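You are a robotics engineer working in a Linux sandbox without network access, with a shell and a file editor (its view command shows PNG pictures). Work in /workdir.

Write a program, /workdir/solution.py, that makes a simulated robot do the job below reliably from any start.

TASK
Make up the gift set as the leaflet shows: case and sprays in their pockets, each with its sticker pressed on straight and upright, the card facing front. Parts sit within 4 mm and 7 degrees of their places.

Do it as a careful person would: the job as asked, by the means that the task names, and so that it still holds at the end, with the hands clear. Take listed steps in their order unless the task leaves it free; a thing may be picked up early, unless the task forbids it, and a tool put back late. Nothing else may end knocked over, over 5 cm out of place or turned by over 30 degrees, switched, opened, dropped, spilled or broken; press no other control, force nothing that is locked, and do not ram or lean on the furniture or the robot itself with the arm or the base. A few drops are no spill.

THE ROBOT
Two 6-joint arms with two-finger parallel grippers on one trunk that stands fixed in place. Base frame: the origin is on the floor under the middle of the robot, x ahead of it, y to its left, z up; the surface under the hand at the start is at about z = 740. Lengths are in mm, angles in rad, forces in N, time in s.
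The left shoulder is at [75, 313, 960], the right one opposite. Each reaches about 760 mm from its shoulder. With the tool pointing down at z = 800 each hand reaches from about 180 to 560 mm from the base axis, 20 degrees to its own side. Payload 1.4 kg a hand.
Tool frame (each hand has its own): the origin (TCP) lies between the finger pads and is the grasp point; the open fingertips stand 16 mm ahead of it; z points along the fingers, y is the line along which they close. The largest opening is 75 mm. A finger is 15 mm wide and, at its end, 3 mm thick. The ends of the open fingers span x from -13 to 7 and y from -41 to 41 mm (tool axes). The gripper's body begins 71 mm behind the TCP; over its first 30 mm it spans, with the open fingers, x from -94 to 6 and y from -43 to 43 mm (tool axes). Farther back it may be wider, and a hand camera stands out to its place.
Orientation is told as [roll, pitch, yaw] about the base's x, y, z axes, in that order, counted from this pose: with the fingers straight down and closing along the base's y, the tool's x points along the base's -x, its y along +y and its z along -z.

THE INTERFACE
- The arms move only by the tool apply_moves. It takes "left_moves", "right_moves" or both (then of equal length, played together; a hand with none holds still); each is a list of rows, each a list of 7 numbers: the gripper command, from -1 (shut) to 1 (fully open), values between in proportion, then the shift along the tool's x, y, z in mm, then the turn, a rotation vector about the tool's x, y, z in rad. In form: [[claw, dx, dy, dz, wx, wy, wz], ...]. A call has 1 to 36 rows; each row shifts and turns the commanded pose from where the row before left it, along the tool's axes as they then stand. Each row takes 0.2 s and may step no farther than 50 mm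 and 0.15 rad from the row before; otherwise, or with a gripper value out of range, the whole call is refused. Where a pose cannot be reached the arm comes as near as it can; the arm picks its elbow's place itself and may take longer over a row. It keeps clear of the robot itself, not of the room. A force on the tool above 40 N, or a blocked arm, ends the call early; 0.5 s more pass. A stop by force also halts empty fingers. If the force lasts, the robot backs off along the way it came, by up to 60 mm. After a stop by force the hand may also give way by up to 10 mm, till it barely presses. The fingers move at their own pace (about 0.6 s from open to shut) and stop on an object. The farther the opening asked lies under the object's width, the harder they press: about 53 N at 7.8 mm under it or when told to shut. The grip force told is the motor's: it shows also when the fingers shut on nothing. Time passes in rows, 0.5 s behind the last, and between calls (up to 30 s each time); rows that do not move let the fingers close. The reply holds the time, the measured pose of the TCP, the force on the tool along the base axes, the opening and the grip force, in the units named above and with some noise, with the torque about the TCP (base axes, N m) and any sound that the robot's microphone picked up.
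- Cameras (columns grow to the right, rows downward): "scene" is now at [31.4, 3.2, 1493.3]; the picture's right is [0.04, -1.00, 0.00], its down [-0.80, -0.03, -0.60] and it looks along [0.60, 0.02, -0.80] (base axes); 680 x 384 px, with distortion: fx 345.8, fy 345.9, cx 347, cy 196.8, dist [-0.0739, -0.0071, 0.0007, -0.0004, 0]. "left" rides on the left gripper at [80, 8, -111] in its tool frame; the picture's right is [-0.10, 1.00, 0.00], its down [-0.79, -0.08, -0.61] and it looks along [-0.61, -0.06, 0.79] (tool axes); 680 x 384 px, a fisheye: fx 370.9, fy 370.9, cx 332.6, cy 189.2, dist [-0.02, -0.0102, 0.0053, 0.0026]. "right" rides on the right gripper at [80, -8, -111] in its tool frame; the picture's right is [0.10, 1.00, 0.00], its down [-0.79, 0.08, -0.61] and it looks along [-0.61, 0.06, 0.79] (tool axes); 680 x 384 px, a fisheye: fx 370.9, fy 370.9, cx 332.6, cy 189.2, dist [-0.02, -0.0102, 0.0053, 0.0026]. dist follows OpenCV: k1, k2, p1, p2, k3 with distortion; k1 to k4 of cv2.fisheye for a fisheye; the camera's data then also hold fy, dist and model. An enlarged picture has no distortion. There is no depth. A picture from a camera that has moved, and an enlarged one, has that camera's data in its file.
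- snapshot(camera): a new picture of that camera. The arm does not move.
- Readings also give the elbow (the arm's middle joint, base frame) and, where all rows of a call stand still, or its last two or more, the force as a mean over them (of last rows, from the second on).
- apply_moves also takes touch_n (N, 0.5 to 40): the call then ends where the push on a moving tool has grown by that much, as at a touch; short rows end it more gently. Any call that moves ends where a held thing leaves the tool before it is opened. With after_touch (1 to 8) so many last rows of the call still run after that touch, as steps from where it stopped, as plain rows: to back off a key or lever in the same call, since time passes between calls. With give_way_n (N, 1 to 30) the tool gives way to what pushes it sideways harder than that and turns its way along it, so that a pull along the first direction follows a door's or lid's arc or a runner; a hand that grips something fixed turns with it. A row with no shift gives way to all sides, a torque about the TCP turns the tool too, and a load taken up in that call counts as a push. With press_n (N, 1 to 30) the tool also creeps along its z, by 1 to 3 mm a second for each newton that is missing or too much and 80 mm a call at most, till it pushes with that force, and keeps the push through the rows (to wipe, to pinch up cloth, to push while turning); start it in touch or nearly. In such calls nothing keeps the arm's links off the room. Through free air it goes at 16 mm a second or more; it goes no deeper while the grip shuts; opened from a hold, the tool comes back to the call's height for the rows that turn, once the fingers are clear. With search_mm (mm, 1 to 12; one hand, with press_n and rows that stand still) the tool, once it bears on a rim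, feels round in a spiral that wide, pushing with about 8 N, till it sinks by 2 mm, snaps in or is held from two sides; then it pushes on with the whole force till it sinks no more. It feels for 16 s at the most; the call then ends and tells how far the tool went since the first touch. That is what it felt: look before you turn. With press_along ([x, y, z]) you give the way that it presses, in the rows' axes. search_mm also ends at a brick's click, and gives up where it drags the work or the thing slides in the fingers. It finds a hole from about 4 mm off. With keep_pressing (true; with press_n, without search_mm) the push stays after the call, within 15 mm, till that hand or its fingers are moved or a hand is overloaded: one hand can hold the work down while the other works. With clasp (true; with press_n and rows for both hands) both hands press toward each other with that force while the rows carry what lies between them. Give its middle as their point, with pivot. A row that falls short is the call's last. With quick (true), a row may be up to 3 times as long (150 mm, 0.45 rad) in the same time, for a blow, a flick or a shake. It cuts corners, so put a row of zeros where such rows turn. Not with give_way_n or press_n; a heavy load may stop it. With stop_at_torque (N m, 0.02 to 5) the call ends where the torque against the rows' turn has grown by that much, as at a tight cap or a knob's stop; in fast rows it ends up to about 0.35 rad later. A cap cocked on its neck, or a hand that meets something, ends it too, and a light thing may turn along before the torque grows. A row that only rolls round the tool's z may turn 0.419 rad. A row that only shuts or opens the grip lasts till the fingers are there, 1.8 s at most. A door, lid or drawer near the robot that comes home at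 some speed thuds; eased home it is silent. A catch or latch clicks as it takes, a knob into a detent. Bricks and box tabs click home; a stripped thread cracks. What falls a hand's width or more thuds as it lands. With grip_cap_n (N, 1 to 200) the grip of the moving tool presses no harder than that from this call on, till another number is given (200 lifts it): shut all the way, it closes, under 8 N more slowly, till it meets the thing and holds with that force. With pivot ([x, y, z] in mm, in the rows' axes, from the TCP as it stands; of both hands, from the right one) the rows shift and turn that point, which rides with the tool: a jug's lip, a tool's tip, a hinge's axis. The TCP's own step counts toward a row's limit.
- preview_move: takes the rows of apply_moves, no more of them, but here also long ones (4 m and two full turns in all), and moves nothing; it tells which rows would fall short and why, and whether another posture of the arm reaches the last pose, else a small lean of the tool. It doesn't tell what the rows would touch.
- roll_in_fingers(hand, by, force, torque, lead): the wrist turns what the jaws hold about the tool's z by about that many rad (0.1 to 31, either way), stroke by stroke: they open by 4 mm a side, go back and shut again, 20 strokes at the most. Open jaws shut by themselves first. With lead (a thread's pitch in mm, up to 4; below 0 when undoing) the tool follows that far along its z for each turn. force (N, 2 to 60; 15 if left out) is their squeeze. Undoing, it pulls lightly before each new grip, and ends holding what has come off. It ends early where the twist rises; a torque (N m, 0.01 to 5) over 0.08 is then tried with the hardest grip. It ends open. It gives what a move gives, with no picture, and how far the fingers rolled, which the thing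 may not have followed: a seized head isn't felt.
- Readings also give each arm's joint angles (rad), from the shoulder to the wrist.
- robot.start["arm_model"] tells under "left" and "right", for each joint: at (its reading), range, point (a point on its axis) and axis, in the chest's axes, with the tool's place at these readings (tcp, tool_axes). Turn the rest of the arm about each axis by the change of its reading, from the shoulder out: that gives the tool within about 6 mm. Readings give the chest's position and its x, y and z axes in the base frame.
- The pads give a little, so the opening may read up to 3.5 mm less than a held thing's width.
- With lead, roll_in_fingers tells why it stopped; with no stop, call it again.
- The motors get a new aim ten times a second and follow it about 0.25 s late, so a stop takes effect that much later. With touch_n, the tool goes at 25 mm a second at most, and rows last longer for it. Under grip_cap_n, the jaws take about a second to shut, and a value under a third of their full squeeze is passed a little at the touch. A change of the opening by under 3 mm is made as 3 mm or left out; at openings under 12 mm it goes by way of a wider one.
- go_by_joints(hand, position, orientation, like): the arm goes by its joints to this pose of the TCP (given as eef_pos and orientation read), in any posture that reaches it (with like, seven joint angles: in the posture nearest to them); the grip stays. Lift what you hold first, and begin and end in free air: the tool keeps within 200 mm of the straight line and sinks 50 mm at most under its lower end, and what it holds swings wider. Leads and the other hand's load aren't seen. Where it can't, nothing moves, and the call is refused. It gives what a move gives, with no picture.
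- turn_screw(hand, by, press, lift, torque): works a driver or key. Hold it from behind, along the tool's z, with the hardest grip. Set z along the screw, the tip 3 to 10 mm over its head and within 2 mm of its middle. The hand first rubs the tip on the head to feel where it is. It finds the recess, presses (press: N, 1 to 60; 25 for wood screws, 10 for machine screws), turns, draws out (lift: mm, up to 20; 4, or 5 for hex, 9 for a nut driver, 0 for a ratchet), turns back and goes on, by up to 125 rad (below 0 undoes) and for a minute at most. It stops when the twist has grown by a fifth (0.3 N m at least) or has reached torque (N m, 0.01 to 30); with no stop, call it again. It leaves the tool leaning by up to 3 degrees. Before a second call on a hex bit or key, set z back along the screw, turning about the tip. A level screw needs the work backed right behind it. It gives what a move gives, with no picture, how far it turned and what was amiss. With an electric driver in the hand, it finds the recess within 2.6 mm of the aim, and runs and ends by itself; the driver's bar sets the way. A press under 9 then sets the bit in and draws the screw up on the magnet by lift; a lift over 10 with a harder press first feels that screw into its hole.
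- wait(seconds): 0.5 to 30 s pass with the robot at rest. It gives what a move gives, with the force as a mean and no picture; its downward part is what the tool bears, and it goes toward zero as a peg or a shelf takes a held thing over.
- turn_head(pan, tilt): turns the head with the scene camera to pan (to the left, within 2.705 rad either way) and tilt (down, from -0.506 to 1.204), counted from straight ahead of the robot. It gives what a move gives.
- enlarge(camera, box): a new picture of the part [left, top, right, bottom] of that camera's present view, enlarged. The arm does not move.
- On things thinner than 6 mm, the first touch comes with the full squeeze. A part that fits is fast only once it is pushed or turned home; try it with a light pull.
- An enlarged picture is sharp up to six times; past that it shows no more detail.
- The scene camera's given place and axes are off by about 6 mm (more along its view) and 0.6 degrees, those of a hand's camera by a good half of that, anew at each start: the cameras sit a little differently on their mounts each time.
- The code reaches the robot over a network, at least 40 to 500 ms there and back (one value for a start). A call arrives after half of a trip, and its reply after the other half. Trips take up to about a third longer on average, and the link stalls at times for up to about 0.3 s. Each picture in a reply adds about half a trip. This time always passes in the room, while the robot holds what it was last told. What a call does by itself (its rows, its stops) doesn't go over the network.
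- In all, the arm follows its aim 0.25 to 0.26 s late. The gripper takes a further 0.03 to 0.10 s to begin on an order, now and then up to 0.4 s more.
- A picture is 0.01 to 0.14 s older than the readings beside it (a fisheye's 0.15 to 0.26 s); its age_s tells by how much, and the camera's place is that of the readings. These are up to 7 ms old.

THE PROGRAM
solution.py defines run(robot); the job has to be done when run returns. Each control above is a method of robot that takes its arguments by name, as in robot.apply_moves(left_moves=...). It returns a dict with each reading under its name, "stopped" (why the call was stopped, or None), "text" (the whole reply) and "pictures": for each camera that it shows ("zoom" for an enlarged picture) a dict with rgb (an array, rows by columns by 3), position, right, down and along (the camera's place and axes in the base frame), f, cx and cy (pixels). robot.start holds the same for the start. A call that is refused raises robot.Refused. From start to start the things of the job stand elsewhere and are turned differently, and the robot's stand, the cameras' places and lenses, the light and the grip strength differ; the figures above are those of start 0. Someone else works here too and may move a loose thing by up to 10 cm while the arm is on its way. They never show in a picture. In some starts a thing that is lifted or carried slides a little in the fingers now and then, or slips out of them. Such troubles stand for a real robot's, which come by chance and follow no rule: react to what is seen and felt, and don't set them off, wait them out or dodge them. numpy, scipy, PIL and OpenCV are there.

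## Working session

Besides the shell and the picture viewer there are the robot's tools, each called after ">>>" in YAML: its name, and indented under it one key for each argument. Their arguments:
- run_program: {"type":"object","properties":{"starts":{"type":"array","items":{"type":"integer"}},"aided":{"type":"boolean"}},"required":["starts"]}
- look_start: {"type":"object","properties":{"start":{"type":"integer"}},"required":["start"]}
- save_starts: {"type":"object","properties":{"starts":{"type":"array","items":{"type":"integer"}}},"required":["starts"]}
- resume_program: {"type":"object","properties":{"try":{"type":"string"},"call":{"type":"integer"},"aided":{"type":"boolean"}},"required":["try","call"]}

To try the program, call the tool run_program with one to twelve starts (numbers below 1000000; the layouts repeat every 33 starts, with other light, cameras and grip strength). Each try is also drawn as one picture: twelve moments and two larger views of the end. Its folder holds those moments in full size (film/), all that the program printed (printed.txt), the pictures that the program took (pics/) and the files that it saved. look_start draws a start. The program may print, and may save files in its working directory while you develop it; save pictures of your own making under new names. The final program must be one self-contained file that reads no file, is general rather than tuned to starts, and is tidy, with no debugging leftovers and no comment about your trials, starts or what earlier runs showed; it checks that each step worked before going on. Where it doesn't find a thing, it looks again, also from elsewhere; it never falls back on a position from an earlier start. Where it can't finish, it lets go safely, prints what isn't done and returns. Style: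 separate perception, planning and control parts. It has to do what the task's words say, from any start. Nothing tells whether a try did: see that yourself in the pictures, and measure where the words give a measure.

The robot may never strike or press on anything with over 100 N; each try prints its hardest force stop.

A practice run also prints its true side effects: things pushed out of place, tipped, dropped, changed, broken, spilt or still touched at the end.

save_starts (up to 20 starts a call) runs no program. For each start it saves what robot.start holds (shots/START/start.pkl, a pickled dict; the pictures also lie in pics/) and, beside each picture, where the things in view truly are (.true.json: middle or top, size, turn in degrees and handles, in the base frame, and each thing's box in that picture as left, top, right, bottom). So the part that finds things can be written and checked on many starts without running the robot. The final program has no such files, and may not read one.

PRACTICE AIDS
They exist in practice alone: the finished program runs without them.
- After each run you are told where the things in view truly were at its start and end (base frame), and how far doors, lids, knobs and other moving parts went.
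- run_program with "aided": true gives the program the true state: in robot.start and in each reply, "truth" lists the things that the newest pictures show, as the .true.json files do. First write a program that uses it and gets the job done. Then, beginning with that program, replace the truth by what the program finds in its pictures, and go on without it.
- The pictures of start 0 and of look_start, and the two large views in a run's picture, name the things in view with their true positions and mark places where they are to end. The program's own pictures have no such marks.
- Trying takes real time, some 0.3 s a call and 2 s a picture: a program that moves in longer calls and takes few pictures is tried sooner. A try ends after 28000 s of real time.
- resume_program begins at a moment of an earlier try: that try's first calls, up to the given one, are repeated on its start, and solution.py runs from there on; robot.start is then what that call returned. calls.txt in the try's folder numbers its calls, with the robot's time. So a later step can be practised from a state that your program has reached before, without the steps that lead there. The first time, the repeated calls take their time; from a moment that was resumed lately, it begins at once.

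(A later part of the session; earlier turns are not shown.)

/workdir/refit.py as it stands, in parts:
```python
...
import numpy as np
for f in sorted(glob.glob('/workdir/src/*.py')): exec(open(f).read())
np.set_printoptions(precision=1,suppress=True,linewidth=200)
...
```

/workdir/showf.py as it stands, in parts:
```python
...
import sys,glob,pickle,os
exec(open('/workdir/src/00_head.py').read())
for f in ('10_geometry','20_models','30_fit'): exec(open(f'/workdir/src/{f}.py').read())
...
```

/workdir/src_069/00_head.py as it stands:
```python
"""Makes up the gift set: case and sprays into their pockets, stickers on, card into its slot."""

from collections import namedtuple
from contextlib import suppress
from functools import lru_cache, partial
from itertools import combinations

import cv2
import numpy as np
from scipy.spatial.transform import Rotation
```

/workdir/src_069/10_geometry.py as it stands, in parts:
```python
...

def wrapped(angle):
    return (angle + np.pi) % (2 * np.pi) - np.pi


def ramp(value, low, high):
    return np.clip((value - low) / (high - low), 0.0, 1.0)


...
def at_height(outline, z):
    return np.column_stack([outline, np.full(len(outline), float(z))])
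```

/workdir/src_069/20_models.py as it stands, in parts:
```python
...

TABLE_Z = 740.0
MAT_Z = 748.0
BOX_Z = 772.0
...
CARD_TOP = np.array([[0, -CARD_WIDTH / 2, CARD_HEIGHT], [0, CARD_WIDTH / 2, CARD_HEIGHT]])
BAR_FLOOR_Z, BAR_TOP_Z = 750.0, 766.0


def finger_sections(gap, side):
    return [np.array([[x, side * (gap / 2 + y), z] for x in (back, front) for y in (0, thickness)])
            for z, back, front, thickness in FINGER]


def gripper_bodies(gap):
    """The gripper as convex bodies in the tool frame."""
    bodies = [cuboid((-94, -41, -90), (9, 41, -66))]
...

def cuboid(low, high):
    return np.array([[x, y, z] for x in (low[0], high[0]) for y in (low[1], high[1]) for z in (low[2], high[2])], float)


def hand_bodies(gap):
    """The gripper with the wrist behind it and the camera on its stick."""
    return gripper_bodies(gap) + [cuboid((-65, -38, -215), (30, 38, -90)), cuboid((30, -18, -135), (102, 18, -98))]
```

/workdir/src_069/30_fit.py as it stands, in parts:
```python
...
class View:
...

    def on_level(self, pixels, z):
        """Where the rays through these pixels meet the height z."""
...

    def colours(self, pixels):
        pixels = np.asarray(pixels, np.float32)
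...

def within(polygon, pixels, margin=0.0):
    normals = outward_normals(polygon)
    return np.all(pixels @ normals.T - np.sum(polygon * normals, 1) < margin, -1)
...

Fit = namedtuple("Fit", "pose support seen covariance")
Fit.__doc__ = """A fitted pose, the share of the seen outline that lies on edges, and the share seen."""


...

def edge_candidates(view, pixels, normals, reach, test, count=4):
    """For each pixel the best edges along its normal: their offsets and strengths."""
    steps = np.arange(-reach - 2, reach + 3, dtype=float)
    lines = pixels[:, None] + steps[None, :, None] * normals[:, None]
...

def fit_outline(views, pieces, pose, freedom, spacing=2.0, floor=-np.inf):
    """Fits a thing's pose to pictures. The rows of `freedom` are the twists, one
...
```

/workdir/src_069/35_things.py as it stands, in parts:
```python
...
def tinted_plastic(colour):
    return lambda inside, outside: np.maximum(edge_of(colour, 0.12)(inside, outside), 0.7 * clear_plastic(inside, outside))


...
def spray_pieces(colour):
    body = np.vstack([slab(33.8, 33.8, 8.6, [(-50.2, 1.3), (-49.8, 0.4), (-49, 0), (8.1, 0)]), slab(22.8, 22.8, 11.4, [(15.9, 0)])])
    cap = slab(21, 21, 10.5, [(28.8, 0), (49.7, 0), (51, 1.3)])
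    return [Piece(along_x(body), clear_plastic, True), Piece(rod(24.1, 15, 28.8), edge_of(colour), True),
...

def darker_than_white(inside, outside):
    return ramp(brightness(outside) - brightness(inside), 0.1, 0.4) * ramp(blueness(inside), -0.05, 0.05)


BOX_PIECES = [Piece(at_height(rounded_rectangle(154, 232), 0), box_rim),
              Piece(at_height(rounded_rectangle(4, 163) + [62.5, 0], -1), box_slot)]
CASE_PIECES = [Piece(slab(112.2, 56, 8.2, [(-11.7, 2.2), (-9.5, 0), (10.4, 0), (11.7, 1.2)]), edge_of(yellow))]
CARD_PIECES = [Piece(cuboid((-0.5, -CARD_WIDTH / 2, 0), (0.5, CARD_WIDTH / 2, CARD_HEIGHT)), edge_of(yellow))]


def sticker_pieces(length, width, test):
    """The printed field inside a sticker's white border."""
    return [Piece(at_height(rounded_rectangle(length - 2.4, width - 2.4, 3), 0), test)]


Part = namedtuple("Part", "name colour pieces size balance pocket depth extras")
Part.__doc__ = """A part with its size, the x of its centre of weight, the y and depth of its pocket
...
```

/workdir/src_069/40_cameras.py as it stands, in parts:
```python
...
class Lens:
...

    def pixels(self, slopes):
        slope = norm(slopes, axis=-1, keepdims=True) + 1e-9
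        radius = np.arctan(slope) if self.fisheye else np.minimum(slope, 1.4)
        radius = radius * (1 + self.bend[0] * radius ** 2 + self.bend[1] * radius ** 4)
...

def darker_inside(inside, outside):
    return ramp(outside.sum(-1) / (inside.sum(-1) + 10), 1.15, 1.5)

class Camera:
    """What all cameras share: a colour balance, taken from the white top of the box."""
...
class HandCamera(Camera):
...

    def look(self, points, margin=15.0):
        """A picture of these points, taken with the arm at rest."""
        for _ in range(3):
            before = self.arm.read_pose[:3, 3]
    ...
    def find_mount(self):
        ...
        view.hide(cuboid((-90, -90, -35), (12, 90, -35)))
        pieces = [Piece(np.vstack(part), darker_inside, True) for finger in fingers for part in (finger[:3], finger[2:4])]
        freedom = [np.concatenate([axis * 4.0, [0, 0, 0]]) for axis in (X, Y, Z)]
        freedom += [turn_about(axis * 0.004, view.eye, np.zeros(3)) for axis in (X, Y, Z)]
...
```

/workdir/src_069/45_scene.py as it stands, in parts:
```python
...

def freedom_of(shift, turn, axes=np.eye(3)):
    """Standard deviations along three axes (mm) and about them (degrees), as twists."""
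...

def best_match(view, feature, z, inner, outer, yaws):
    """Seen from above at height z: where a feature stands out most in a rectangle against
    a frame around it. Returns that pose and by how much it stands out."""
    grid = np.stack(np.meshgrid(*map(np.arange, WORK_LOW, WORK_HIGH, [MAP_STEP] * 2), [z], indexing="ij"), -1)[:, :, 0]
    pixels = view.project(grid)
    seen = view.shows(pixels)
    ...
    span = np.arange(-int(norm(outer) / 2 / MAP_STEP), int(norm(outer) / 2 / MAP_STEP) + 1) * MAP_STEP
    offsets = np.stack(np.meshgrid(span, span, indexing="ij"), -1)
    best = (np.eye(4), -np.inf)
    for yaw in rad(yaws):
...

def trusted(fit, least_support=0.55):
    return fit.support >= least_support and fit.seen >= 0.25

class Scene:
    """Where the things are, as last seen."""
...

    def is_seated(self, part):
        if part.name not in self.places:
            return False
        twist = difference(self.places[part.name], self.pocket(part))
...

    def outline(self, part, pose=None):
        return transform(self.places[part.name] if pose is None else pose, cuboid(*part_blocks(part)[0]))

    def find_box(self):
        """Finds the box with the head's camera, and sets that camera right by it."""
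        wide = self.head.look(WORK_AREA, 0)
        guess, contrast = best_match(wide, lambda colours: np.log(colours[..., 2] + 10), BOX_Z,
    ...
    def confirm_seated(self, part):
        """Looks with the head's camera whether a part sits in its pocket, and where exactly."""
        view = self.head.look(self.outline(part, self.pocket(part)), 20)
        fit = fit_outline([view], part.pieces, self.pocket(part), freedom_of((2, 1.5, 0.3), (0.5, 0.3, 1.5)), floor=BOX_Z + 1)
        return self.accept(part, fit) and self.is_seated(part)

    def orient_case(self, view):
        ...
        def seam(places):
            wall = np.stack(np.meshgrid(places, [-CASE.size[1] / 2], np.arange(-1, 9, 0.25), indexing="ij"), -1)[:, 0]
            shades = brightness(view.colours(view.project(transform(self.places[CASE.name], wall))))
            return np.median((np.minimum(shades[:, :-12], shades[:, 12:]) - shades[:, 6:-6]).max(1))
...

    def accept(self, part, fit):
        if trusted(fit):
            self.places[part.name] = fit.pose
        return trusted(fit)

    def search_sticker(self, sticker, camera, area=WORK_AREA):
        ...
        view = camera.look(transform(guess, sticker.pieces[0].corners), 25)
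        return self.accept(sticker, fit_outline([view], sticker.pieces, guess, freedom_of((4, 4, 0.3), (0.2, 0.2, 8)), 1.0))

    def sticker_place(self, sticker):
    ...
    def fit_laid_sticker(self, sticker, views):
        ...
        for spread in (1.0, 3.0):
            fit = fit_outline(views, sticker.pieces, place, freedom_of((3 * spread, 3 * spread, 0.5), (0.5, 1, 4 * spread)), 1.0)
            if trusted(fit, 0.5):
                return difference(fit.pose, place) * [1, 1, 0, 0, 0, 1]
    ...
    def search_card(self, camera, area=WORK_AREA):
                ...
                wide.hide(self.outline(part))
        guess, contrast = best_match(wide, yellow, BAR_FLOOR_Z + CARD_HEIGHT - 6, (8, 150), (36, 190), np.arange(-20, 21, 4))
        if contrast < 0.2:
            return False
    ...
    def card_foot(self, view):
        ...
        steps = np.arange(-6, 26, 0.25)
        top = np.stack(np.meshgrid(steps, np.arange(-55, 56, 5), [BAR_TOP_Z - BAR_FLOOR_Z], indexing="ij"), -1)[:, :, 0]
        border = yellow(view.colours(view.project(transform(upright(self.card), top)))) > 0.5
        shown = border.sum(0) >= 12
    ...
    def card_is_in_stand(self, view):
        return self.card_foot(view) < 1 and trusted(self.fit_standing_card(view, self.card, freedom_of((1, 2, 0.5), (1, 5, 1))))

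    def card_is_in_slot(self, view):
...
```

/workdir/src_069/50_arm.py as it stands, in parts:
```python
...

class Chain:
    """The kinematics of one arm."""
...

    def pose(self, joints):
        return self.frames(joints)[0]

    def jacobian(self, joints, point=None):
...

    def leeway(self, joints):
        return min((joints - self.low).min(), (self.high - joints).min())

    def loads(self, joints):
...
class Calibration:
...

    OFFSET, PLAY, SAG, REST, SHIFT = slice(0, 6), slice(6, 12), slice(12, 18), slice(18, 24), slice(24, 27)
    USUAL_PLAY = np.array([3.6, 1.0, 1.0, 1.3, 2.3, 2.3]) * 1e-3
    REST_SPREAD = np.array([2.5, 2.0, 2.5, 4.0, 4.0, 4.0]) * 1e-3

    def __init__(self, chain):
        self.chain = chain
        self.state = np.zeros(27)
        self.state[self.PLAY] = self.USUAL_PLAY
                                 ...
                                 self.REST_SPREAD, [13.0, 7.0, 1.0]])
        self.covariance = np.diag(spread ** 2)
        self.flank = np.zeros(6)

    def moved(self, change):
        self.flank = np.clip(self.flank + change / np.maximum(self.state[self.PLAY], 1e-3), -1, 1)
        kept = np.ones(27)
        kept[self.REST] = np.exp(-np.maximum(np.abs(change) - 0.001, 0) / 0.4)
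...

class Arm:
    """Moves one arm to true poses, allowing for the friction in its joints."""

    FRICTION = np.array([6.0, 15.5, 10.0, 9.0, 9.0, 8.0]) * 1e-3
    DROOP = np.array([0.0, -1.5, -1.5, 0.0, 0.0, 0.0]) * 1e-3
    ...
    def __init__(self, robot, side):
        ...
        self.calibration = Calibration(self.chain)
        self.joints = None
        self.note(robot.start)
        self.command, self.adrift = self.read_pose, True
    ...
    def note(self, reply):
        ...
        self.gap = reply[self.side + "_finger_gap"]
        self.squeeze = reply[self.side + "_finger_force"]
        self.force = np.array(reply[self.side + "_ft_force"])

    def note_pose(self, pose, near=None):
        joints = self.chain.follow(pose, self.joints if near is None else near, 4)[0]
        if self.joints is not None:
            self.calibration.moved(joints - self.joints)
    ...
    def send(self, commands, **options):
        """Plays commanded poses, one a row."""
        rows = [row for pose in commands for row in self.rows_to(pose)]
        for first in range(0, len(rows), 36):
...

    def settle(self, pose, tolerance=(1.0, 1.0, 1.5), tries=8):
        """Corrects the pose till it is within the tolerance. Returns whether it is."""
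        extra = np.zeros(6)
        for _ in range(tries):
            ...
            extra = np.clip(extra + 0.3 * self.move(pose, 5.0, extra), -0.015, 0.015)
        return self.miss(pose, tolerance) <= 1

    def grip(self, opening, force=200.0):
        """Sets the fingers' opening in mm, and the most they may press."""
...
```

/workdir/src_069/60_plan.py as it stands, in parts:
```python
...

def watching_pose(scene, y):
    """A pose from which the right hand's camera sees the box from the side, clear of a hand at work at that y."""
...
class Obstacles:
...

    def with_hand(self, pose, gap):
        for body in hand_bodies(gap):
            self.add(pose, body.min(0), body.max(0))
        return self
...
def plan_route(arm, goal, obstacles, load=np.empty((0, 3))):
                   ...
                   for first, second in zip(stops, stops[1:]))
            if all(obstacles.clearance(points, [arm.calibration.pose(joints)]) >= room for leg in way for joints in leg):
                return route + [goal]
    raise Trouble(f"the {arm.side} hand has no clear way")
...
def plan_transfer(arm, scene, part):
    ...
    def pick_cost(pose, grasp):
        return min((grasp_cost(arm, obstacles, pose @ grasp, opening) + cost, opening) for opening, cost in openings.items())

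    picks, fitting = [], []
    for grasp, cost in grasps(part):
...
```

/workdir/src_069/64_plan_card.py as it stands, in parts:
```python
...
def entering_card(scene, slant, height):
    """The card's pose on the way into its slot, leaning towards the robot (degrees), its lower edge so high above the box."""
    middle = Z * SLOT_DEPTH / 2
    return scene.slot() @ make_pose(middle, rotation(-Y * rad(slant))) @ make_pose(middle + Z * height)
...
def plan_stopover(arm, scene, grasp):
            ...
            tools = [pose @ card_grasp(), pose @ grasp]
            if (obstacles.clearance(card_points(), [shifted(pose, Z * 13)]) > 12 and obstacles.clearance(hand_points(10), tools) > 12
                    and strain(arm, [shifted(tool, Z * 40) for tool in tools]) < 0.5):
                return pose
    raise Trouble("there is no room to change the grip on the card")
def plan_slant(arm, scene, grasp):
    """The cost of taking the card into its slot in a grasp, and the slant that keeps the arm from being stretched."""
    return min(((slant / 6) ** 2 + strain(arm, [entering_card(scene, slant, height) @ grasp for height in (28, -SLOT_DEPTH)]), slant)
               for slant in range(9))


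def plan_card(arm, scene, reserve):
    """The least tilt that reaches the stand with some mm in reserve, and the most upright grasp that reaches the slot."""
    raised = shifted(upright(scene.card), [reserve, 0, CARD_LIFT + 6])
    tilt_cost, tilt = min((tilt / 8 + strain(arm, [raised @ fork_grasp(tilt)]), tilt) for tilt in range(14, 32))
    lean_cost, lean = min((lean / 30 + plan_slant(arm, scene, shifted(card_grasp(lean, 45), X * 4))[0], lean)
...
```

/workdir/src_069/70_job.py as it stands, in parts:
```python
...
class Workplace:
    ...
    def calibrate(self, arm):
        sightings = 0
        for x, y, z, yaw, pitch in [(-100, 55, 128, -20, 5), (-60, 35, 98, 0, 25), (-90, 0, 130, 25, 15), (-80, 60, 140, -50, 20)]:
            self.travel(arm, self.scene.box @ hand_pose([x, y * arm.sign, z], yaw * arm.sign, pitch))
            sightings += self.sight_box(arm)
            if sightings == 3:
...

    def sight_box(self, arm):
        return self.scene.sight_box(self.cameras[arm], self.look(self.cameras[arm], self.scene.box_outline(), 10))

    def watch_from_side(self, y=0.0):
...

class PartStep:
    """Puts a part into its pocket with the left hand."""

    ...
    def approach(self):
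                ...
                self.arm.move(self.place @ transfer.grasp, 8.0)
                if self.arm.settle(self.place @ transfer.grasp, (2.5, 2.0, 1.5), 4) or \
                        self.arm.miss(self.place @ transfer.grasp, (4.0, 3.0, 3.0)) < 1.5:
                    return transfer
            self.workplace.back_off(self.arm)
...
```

```bash
cd /workdir; cat > tidy1.py <<'E'
from ed import *
import os
open('src/00_head.py','w').write('''"""Makes up the gift set: case and sprays into their pockets, stickers on, card into its slot.

Things are found by fitting their known outlines to enlarged pictures. The gift box serves as
the landmark by which the cameras and the arms' readings are set right. The file has three main
parts: perception (where things are), planning (how to take them) and control (doing it).
"""

from collections import namedtuple
from contextlib import suppress
from functools import lru_cache, partial
from itertools import combinations

import cv2
import numpy as np
from scipy.spatial.transform import Rotation


class Trouble(Exception):
    """A step did not work."""
''')
sub('src/10_geometry.py','''def wrapped(angle):
    return (angle + np.pi) % (2 * np.pi) - np.pi


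''','',
'''def ramp(value, low, high):
''','''def ramp(value, low, high):
    """0 at `low` and 1 at `high`, straight in between and level beyond."""
''',
'''    return np.column_stack([outline, np.full(len(outline), float(z))])
''','''    return np.column_stack([outline, np.full(len(outline), float(z))])


def cuboid(low, high):
    """The corners of a block, from two opposite ones."""
    return np.array(list(product(*zip(low, high))), float)


def lattice(xs, ys, zs):
    """All points with these coordinates, as an array of xs by ys by zs by 3."""
    return np.stack(np.meshgrid(xs, ys, zs, indexing="ij"), -1)
''')
sub('src/00_head.py','import combinations','import combinations, product')
between('src/20_models.py','\n\n\n\n\ndef cuboid','\n\n\ndef hand_bodies','')
sub('src/20_models.py','''def finger_sections(gap, side):
''','''def finger_sections(gap, side):
    """The corners of a finger's cross sections in the tool frame, from its tip back."""
''','''TABLE_Z = 740.0
''','''# The heights of the table, the mat on it, the top of the box and the stickers on their peel block.
TABLE_Z = 740.0
''','''BAR_FLOOR_Z, BAR_TOP_Z = 750.0, 766.0
''','''
# The card's stand is a slotted bar.
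BAR_FLOOR_Z, BAR_TOP_Z = 750.0, 766.0
''')
between('src/30_fit.py','    def on_level','    def colours','')
between('src/30_fit.py','def fit_outline',None,'''Stretch = namedtuple("Stretch", "view test pixels normals jacobian")
Stretch.__doc__ = """What a view shows of one piece's outline, with how it moves as the thing does."""


def seen_stretches(views, pieces, pose, spacing, floor):
    """The stretches of a thing's outline that the views show, and their share of the whole."""
    stretches, total = [], 0
    for view in views:
        for piece, (points, normals) in zip(pieces, outline_samples(view, pieces, pose, spacing)):
            seen = view.shows(view.project(points)) & (points[:, 2] > floor)
            total += len(points)
            if seen.any():
                points, normals = points[seen], normals[seen]
                grain = view.grain(points)
                jacobian = pixel_jacobian(view, points, normals, pose[:3, 3]) / grain
                stretches.append(Stretch(view, piece.test, view.project(points), normals * grain, jacobian))
    return stretches, sum(len(stretch.pixels) for stretch in stretches) / total


def fit_outline(views, pieces, pose, freedom, spacing=2.0, floor=-np.inf):
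    """Fits a thing's pose to pictures. The rows of `freedom` are the twists, one
    standard deviation each, by which it may differ from the expected pose.
    What lies below the height `floor` is taken as hidden."""
    freedom = np.asarray(freedom, float)
    expected, state = pose, np.zeros(len(freedom))
    random = np.random.default_rng(0)
    for stage, (limit, tries) in enumerate([(150, 48), (14, 12), (5, 1), (4, 1)]):
        stretches, seen = seen_stretches(views, pieces, pose, spacing, floor)
        if sum(len(stretch.pixels) for stretch in stretches) < 12:
            return Fit(expected, 0.0, 0.0, freedom.T @ freedom)
        jacobian = np.vstack([stretch.jacobian for stretch in stretches]) @ freedom.T
        spread = np.percentile(norm(jacobian, axis=1), 80)
        reach = int(np.clip(3 * spread, 4, limit))
        candidates = [edge_candidates(stretch, reach, 6 if reach > 20 else 3) for stretch in stretches]
        offsets, strengths = (np.vstack(part) for part in zip(*candidates))
        starts = random.normal(size=(tries, len(state))) * min(1.2, reach / (2.5 * spread))
        starts[0] = 0
        widths = np.geomspace(max(reach / 5, 1.2), 1.0 if stage else max(1.2, reach / 30), 8)
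        step, hits, information = match_edges(jacobian, offsets, strengths, state, starts, widths)
        state = state + step
        pose = displaced(expected, state @ freedom)
    covariance = freedom.T @ np.linalg.solve(information, freedom)
    return Fit(pose, float(np.mean(hits > 0.25)), seen, covariance)


def freedom_of(shift, turn, axes=np.eye(3)):
    """Standard deviations along three axes (mm) and about them (degrees), as twists."""
    return np.diag([*shift, *rad(turn)]) @ np.kron(np.eye(2), axes.T)


def trusted(fit, least_support=0.55):
    return fit.support >= least_support and fit.seen >= 0.25
''')
s=open('src/30_fit.py').read()
i=s.index('Stretch = namedtuple');j=s.index('def seen_stretches');blk=s[i:j];s=s[:i]+s[j:]
s=s.replace('Fit = namedtuple(',blk.rstrip()+'\n\nFit = namedtuple(');open('src/30_fit.py','w').write(s)
sub('src/30_fit.py','''def edge_candidates(view, pixels, normals, reach, test, count=4):
    """For each pixel the best edges along its normal: their offsets and strengths."""
''','''def edge_candidates(stretch, reach, count):
    """For each pixel of a stretch the best edges along its normal: their offsets and strengths."""
    view, test, pixels, normals, _ = stretch
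''','''def within(polygon, pixels, margin=0.0):
''','''def within(polygon, pixels, margin):
    """Which pixels lie in a convex polygon that is widened by a margin."""
''')
sub('src/35_things.py','''    return lambda inside, outside: np.maximum(edge_of(colour, 0.12)(inside, outside), 0.7 * clear_plastic(inside, outside))
''','''    tint = edge_of(colour, 0.12)
    return lambda inside, outside: np.maximum(tint(inside, outside), 0.7 * clear_plastic(inside, outside))


def darker_than_white(inside, outside):
    return ramp(brightness(outside) - brightness(inside), 0.1, 0.4) * ramp(blueness(inside), -0.05, 0.05)


def darker_inside(inside, outside):
    return ramp(outside.sum(-1) / (inside.sum(-1) + 10), 1.15, 1.5)
''','''    body = np.vstack([slab(33.8, 33.8, 8.6, [(-50.2, 1.3), (-49.8, 0.4), (-49, 0), (8.1, 0)]), slab(22.8, 22.8, 11.4, [(15.9, 0)])])
''','''    """A spray's clear bottle, its coloured collar and its cap."""
    body = np.vstack([slab(33.8, 33.8, 8.6, [(-50.2, 1.3), (-49.8, 0.4), (-49, 0), (8.1, 0)]),
                      slab(22.8, 22.8, 11.4, [(15.9, 0)])])
''','''def darker_than_white(inside, outside):
    return ramp(brightness(outside) - brightness(inside), 0.1, 0.4) * ramp(blueness(inside), -0.05, 0.05)


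BOX_PIECES''','''def sticker_pieces(length, width, test):
    """The printed field inside a sticker's white border."""
    return [Piece(at_height(rounded_rectangle(length - 2.4, width - 2.4, 3), 0), test)]


BOX_PIECES''','''edge_of(yellow))]


def sticker_pieces(length, width, test):
    """The printed field inside a sticker's white border."""
    return [Piece(at_height(rounded_rectangle(length - 2.4, width - 2.4, 3), 0), test)]


Part =''','''edge_of(yellow))]

Part =''')
between('src/40_cameras.py','def darker_inside','class Camera','')
sub('src/40_cameras.py','''        pieces = [Piece(np.vstack(part), darker_inside, True) for finger in fingers for part in (finger[:3], finger[2:4])]
''','''        pieces = [Piece(np.vstack(sections), darker_inside, True)
                  for finger in fingers for sections in (finger[:3], finger[2:4])]
''','''    def pixels(self, slopes):
''','''    def pixels(self, slopes):
        """Where rays with these slopes meet the distorted picture."""
''','''    def look(self, points, margin=15.0):
        reply''','''    def look(self, points, margin=15.0):
        """A picture of these points."""
        reply''')
between('src/45_scene.py','def freedom_of','def best_match','')
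between('src/45_scene.py','def trusted','class Scene','')
sub('src/45_scene.py','''    grid = np.stack(np.meshgrid(*map(np.arange, WORK_LOW, WORK_HIGH, [MAP_STEP] * 2), [z], indexing="ij"), -1)[:, :, 0]
''','''    grid = lattice(*(np.arange(low, high, MAP_STEP) for low, high in zip(WORK_LOW, WORK_HIGH)), [z])[:, :, 0]
''','''    offsets = np.stack(np.meshgrid(span, span, indexing="ij"), -1)
''','''    offsets = lattice(span, span, [0])[:, :, 0, :2]
''','''        view = self.head.look(self.outline(part, self.pocket(part)), 20)
        fit = fit_outline([view], part.pieces, self.pocket(part), freedom_of((2, 1.5, 0.3), (0.5, 0.3, 1.5)), floor=BOX_Z + 1)
''','''        pocket = self.pocket(part)
        view = self.head.look(self.outline(part, pocket), 20)
        fit = fit_outline([view], part.pieces, pocket, freedom_of((2, 1.5, 0.3), (0.5, 0.3, 1.5)), floor=BOX_Z + 1)
''','''            wall = np.stack(np.meshgrid(places, [-CASE.size[1] / 2], np.arange(-1, 9, 0.25), indexing="ij"), -1)[:, 0]
''','''            wall = lattice(places, [-CASE.size[1] / 2], np.arange(-1, 9, 0.25))[:, 0]
''','''        return self.accept(sticker, fit_outline([view], sticker.pieces, guess, freedom_of((4, 4, 0.3), (0.2, 0.2, 8)), 1.0))
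''','''        fit = fit_outline([view], sticker.pieces, guess, freedom_of((4, 4, 0.3), (0.2, 0.2, 8)), 1.0)
        return self.accept(sticker, fit)
''','''            fit = fit_outline(views, sticker.pieces, place, freedom_of((3 * spread, 3 * spread, 0.5), (0.5, 1, 4 * spread)), 1.0)
''','''            freedom = freedom_of((3 * spread, 3 * spread, 0.5), (0.5, 1, 4 * spread))
            fit = fit_outline(views, sticker.pieces, place, freedom, 1.0)
''','''        guess, contrast = best_match(wide, yellow, BAR_FLOOR_Z + CARD_HEIGHT - 6, (8, 150), (36, 190), np.arange(-20, 21, 4))
''','''        border_z = BAR_FLOOR_Z + CARD_HEIGHT - 6
        guess, contrast = best_match(wide, yellow, border_z, (8, 150), (36, 190), np.arange(-20, 21, 4))
''','''        top = np.stack(np.meshgrid(steps, np.arange(-55, 56, 5), [BAR_TOP_Z - BAR_FLOOR_Z], indexing="ij"), -1)[:, :, 0]
''','''        top = lattice(steps, np.arange(-55, 56, 5), [BAR_TOP_Z - BAR_FLOOR_Z])[:, :, 0]
''','''        return self.card_foot(view) < 1 and trusted(self.fit_standing_card(view, self.card, freedom_of((1, 2, 0.5), (1, 5, 1))))
''','''        freedom = freedom_of((1, 2, 0.5), (1, 5, 1))
        return self.card_foot(view) < 1 and trusted(self.fit_standing_card(view, self.card, freedom))
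''','''    def accept(self, part, fit):
        if trusted(fit):
            self.places[part.name] = fit.pose
''','''    def accept(self, thing, fit):
        """Notes a thing's fitted pose if it can be trusted. Returns whether it can."""
        if trusted(fit):
            self.places[thing.name] = fit.pose
''','''    def outline(self, part, pose=None):
''','''    def outline(self, part, pose=None):
        """The corners of the block around a part, where it lies or at another pose."""
''','''    def is_seated(self, part):
''','''    def is_seated(self, part):
        """Whether a part was in its pocket, the right way round, when it was last seen."""
''')
s=open('src/50_arm.py').read();i=s.index('class Chain');j=s.index('class Arm:')
bar='# '+'-'*75+'\n'
open('src/25_kinematics.py','w').write(bar+"# What is known beforehand: the arms' kinematics, and what their readings miss\n"+bar+'\n'+s[i:j])
open('src/68_arm.py','w').write(bar+"# Control: moving an arm\n"+bar+'\n'+s[j:]);os.remove('src/50_arm.py')
sub('src/25_kinematics.py','''    OFFSET, PLAY, SAG, REST, SHIFT = slice(0, 6), slice(6, 12), slice(12, 18), slice(18, 24), slice(24, 27)
    USUAL_PLAY = np.array([3.6, 1.0, 1.0, 1.3, 2.3, 2.3]) * 1e-3
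    REST_SPREAD = np.array([2.5, 2.0, 2.5, 4.0, 4.0, 4.0]) * 1e-3
''','''    PLAY, REST, SHIFT = slice(6, 12), slice(18, 24), slice(24, 27)
    USUAL_PLAY = np.array([3.6, 1.0, 1.0, 1.3, 2.3, 2.3]) * 1e-3
    USUAL_SAG = np.array([0.0, 0.7, 0.7, 7.0, 7.0, 0.0]) * 1e-3
    OFFSET_SPREAD = np.array([13.0, 13.0, 13.0, 38.0, 38.0, 38.0]) * 1e-3
    PLAY_SPREAD = np.array([0.5, 0.4, 0.4, 0.6, 0.5, 0.8]) * 1e-3
    SAG_SPREAD = np.array([0.1, 0.7, 1.5, 4.0, 8.0, 0.1]) * 1e-3
    REST_SPREAD = np.array([2.5, 2.0, 2.5, 4.0, 4.0, 4.0]) * 1e-3
    SHIFT_SPREAD = np.array([13.0, 7.0, 1.0])
''','''    def leeway(self, joints):
''','''    def leeway(self, joints):
        """How far the joint that is nearest to a stop is from it."""
''','''    def moved(self, change):
''','''    def moved(self, change):
        """Takes in a move of the joints, which takes up their play and renews the rest."""
''','''    def pose(self, joints):
        return shifted(''','''    def pose(self, joints):
        """The tool's true pose at these readings."""
        return shifted(''')
between('src/25_kinematics.py','        self.state = np.zeros(27)','        self.covariance = np.diag','''        self.state = np.concatenate([np.zeros(6), self.USUAL_PLAY, self.USUAL_SAG, np.zeros(9)])
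        spread = np.concatenate([self.OFFSET_SPREAD, self.PLAY_SPREAD, self.SAG_SPREAD,
                                 self.REST_SPREAD, self.SHIFT_SPREAD])
''')
sub('src/68_arm.py','''        self.squeeze = reply[self.side + "_finger_force"]
        self.force = np.array(reply[self.side + "_ft_force"])
''','','''        self.joints = None
''','''        self.read_pose = self.joints = self.gap = None
''','''    FRICTION = np''','''    # For each joint: how far its aim has to lead it (rad), how far it hangs off its aim (rad), and N m per rad.
    FRICTION = np''','''    def note_pose(self, pose, near=None):
''','''    def note_pose(self, pose, near=None):
        """Takes in a reading of the tool's pose, which is finer than those of the joints."""
''','''        """Plays commanded poses, one a row."""
''','''        """Plays commanded poses, one a row. After a stop the command is known only roughly."""
''')
sub('src/60_plan.py','''            if all(obstacles.clearance(points, [arm.calibration.pose(joints)]) >= room for leg in way for joints in leg):
''','''            poses = (arm.calibration.pose(joints) for leg in way for joints in leg)
            if all(obstacles.clearance(points, [pose]) >= room for pose in poses):
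''','''        return min((grasp_cost(arm, obstacles, pose @ grasp, opening) + cost, opening) for opening, cost in openings.items())
''','''        return min((grasp_cost(arm, obstacles, pose @ grasp, opening) + cost, opening)
                   for opening, cost in openings.items())
''','''    def with_hand(self, pose, gap):
''','''    def with_hand(self, pose, gap):
        """The same obstacles, with a hand at this pose among them."""
''')
sub('src/64_plan_card.py','''    """The card's pose on the way into its slot, leaning towards the robot (degrees), its lower edge so high above the box."""
''','''    """The card's pose on the way into its slot, leaning towards the robot by a slant (degrees),
    with its lower edge at a height above the box."""
''','''            if (obstacles.clearance(card_points(), [shifted(pose, Z * 13)]) > 12 and obstacles.clearance(hand_points(10), tools) > 12
                    and strain(arm, [shifted(tool, Z * 40) for tool in tools]) < 0.5):
''','''            room = min(obstacles.clearance(card_points(), [shifted(pose, Z * 13)]),
                       obstacles.clearance(hand_points(10), tools))
            if room > 12 and strain(arm, [shifted(tool, Z * 40) for tool in tools]) < 0.5:
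''','''    return min(((slant / 6) ** 2 + strain(arm, [entering_card(scene, slant, height) @ grasp for height in (28, -SLOT_DEPTH)]), slant)
               for slant in range(9))
''','''    def cost(slant):
        tools = [entering_card(scene, slant, height) @ grasp for height in (28, -SLOT_DEPTH)]
        return (slant / 6) ** 2 + strain(arm, tools)

    return min((cost(slant), slant) for slant in range(9))
''','''    """The least tilt that reaches the stand with some mm in reserve, and the most upright grasp that reaches the slot."""
''','''    """The least tilt that reaches the stand with some mm in reserve,
    and the most upright grasp that reaches the slot."""
''')
sub('src/70_job.py','''        sightings = 0
        for x, y, z, yaw, pitch in [(-100, 55, 128, -20, 5), (-60, 35, 98, 0, 25), (-90, 0, 130, 25, 15), (-80, 60, 140, -50, 20)]:
            self.travel(arm, self.scene.box @ hand_pose([x, y * arm.sign, z], yaw * arm.sign, pitch))
''','''        """Lets a hand's camera see the box from several sides."""
        sightings = 0
        for pose in sighting_poses(self.scene, arm):
            self.travel(arm, pose)
''','''            if not (self.scene.sight_box(self.camera, views[0], outline) or self.workplace.sight_box(self.workplace.right)):
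''','''            sighted = self.scene.sight_box(self.camera, views[0], outline)
            if not (sighted or self.workplace.sight_box(self.workplace.right)):
''','''    def find_box(self):
''','''    def find_box(self):
        """Looks for the box, with the head turned another way each time it is not seen."""
''','''    def sight_box(self, arm):
''','''    def sight_box(self, arm):
        """Sets a hand's calibration right by a picture of the box. Returns whether it could."""
''','''class PartStep:''',bar+"# Control: the steps of the leaflet\n"+bar+'''
class PartStep:''','''    def pick(self, transfer):
''','''    def pick(self, transfer):
        """Shuts the fingers on the part and lifts it."""
''','''    def tool_for(self, goal, height):
''','''    def tool_for(self, goal, height):
        """The tool's pose with the part so high above a goal."""
''','''                if self.arm.settle(self.place @ transfer.grasp, (2.5, 2.0, 1.5), 4) or \\
                        self.arm.miss(self.place @ transfer.grasp, (4.0, 3.0, 3.0)) < 1.5:
''','''                self.arm.settle(self.place @ transfer.grasp, (2.5, 2.0, 1.5), 4)
                if self.arm.miss(self.place @ transfer.grasp, (4.0, 3.0, 3.0)) < 1.5:
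''')
sub('src/60_plan.py','''def watching_pose(''','''def sighting_poses(scene, arm):
    """Poses from which a hand's camera sees the box from different sides."""
    places = [(-100, 55, 128, -20, 5), (-60, 35, 98, 0, 25), (-90, 0, 130, 25, 15), (-80, 60, 140, -50, 20)]
    return [scene.box @ hand_pose([x, y * arm.sign, z], yaw * arm.sign, pitch) for x, y, z, yaw, pitch in places]


def watching_pose(''')
sub('src/75_sticker.py','''        self.workplace.travel(self.arm, self.hovering(30), load=transform(self.held, self.sticker.pieces[0].corners), speed=20.0)
''','''        load = transform(self.held, self.sticker.pieces[0].corners)
        self.workplace.travel(self.arm, self.hovering(30), load=load, speed=20.0)
''','''        views = [self.workplace.look(camera, corners) for camera in (self.workplace.head, self.workplace.cameras[self.helper])]
''','''        cameras = [self.workplace.head, self.workplace.cameras[self.helper]]
        views = [self.workplace.look(camera, corners) for camera in cameras]
''','''    def fetch(self):
''','''    def fetch(self):
        """Peels the sticker, unless it is in the fingers already, and brings it to its part."""
''','''    def plan(self):
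''','''    def plan(self):
        """Finds the sticker's place on its part, and how the left hand can pin it there."""
''','''    def hovering(self, height):
''','''    def hovering(self, height):
        """The tool's pose with the sticker's far end so high above its place."""
''','''        tool = plans[arm][1]
''','''        tool = plans[arm][1]
        if tool is None:
            raise Trouble(f"no hand reaches all over the {self.sticker.name}")
''')
sub('src/78_card.py','''        self.place = self.scene.refit_card(self.workplace.look(self.camera, transform(self.place, CARD_TOP), 30), self.place)
''','''        view = self.workplace.look(self.camera, transform(self.place, CARD_TOP), 30)
        self.place = self.scene.refit_card(view, self.place)
''','''        if not self.arm.settle(self.fork_pose(), (2.0, 5.0, 2.5), 4) and self.arm.miss(self.fork_pose(), (4.0, 8.0, 9.0), 3.0) > 1:
''','''        self.arm.settle(self.fork_pose(), (2.0, 5.0, 2.5), 4)
        if self.arm.miss(self.fork_pose(), (4.0, 8.0, 9.0), 3.0) > 1:
''','''        """Slides a card that stands at the very edge of the slot a little farther. Returns how far behind it it stands."""
''','''        """Slides a card that stands at the very edge of the slot a little farther.
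        Returns how far behind the slot it stands."""
''','''    def fetch(self):
''','''    def fetch(self):
        """Gets the card out of its stand and into the fingers, with a firmer push each time it stays in."""
''','''    def insert(self):
''','''    def insert(self):
        """Lowers the card into its slot under the eyes of the head and the right hand."""
''','''    def pinch(self):
''','''    def pinch(self):
        """Shuts the fingers lightly, so that the card can settle between them, and then firmly."""
''')
sub('src/68_arm.py','''        """Corrects the pose till it is within the tolerance. Returns whether it is."""
''','''        """Corrects the pose till it is within the tolerance, or the tries are used up."""
''','''        return self.miss(pose, tolerance) <= 1

    def grip''','''
    def grip''','def settle(self, pose, tolerance=(1.0, 1.0, 1.5), tries=8)','def settle(self, pose, tolerance, tries=8)')
sub('src/90_run.py','''    """Does a step. If that fails, says why and frees the hands."""
    try:
        step.do()
    except Trouble as trouble:
        print(f"Gave up on '{step.aim}': {trouble}.")
''','''    """Does a step. If that fails, for whatever reason, says why and frees the hands."""
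    try:
        step.do()
    except Exception as error:
        print(f"Gave up on '{step.aim}': {error}.")
''','''    except Trouble as trouble:
        print(f"Stopped: {trouble}.")
''','''    except Exception as error:
        print(f"Stopped: {error}.")
''','''def run(robot):
''','''def run(robot):
    """Does the steps in the leaflet's order, then looks the set over and says what is not done."""
''')
import glob
for f in glob.glob('src/*.py'):
    s=open(f).read().strip('\n');open(f,'w').write(s+'\n')
E
python tidy1.py && cat > mk.py <<'E'
import glob,sys
s='\n\n'.join(open(f).read() for f in sorted(glob.glob('/workdir/src/*.py')))
if len(sys.argv)>1 and sys.argv[1]=='dev': s+=open('/workdir/dev.py').read()+open('/workdir/exp.py').read()
open('/workdir/solution.py','w').write(s);compile(s,'solution.py','exec')
E
echo 'cd /workdir; python3 mk.py dev' > build.sh; python mk.py; python lint.py solution.py; grep -n "settle(" solution.py; grep -n "src" off.py refit.py showf.py | head
```

```text
attrs stored never read {'__doc__'}
top unused {'run'}
undefined? pick_cost {'arm', 'openings', 'obstacles'}
undefined? cost {'grasp', 'scene', 'arm'}
undefined? seam {'view', 'self'}
long lines []
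trailing ws []
3+ blanks []
no 2 blanks []
2208 lines
1520:    def settle(self, pose, tolerance, tries=8):
1735:                self.arm.settle(self.place @ transfer.grasp, (2.5, 2.0, 1.5), 4)
1789:                self.arm.settle(self.tool_for(goal, rim + 4), (1.0, 1.0, 3.0))
1899:        self.arm.settle(path[0], (1.5, 1.5, 1.5), 4)
1943:            self.arm.settle(aim, (0.7, 0.7, 1.5), 4)
1965:        self.helper.settle(shifted(self.pin, spot + Z * 12), (2.0, 2.0, 4.0), 3)
2069:        self.arm.settle(self.fork_pose(), (2.0, 5.0, 2.5), 4)
2161:        self.arm.settle(self.tool_for(4), (1.0, 1.0, 2.0), 6)
off.py:2:for f in sorted(glob.glob('/workdir/src/*.py')): exec(open(f).read())
refit.py:4:for f in sorted(glob.glob('/workdir/src/*.py')): exec(open(f).read())
showf.py:3:exec(open('/workdir/src/00_head.py').read())
showf.py:4:for f in ('10_geometry','20_models','30_fit'): exec(open(f'/workdir/src/{f}.py').read())
```

```bash
cd /workdir; python - <<'E'
from ed import *
sub('src/30_fit.py','for stretch in stretches) / total','for stretch in stretches) / max(total, 1)')
s=open('dev.py').read()
s+='''_note=Arm.note
def _note2(s,r): _note(s,r);s.force=np.array(r[s.side+'_ft_force'])
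Arm.note=_note2
'''
open('dev.py','w').write(s)
E
cp exp_full.py exp.py; sh build.sh
```

```text
(no output)
```

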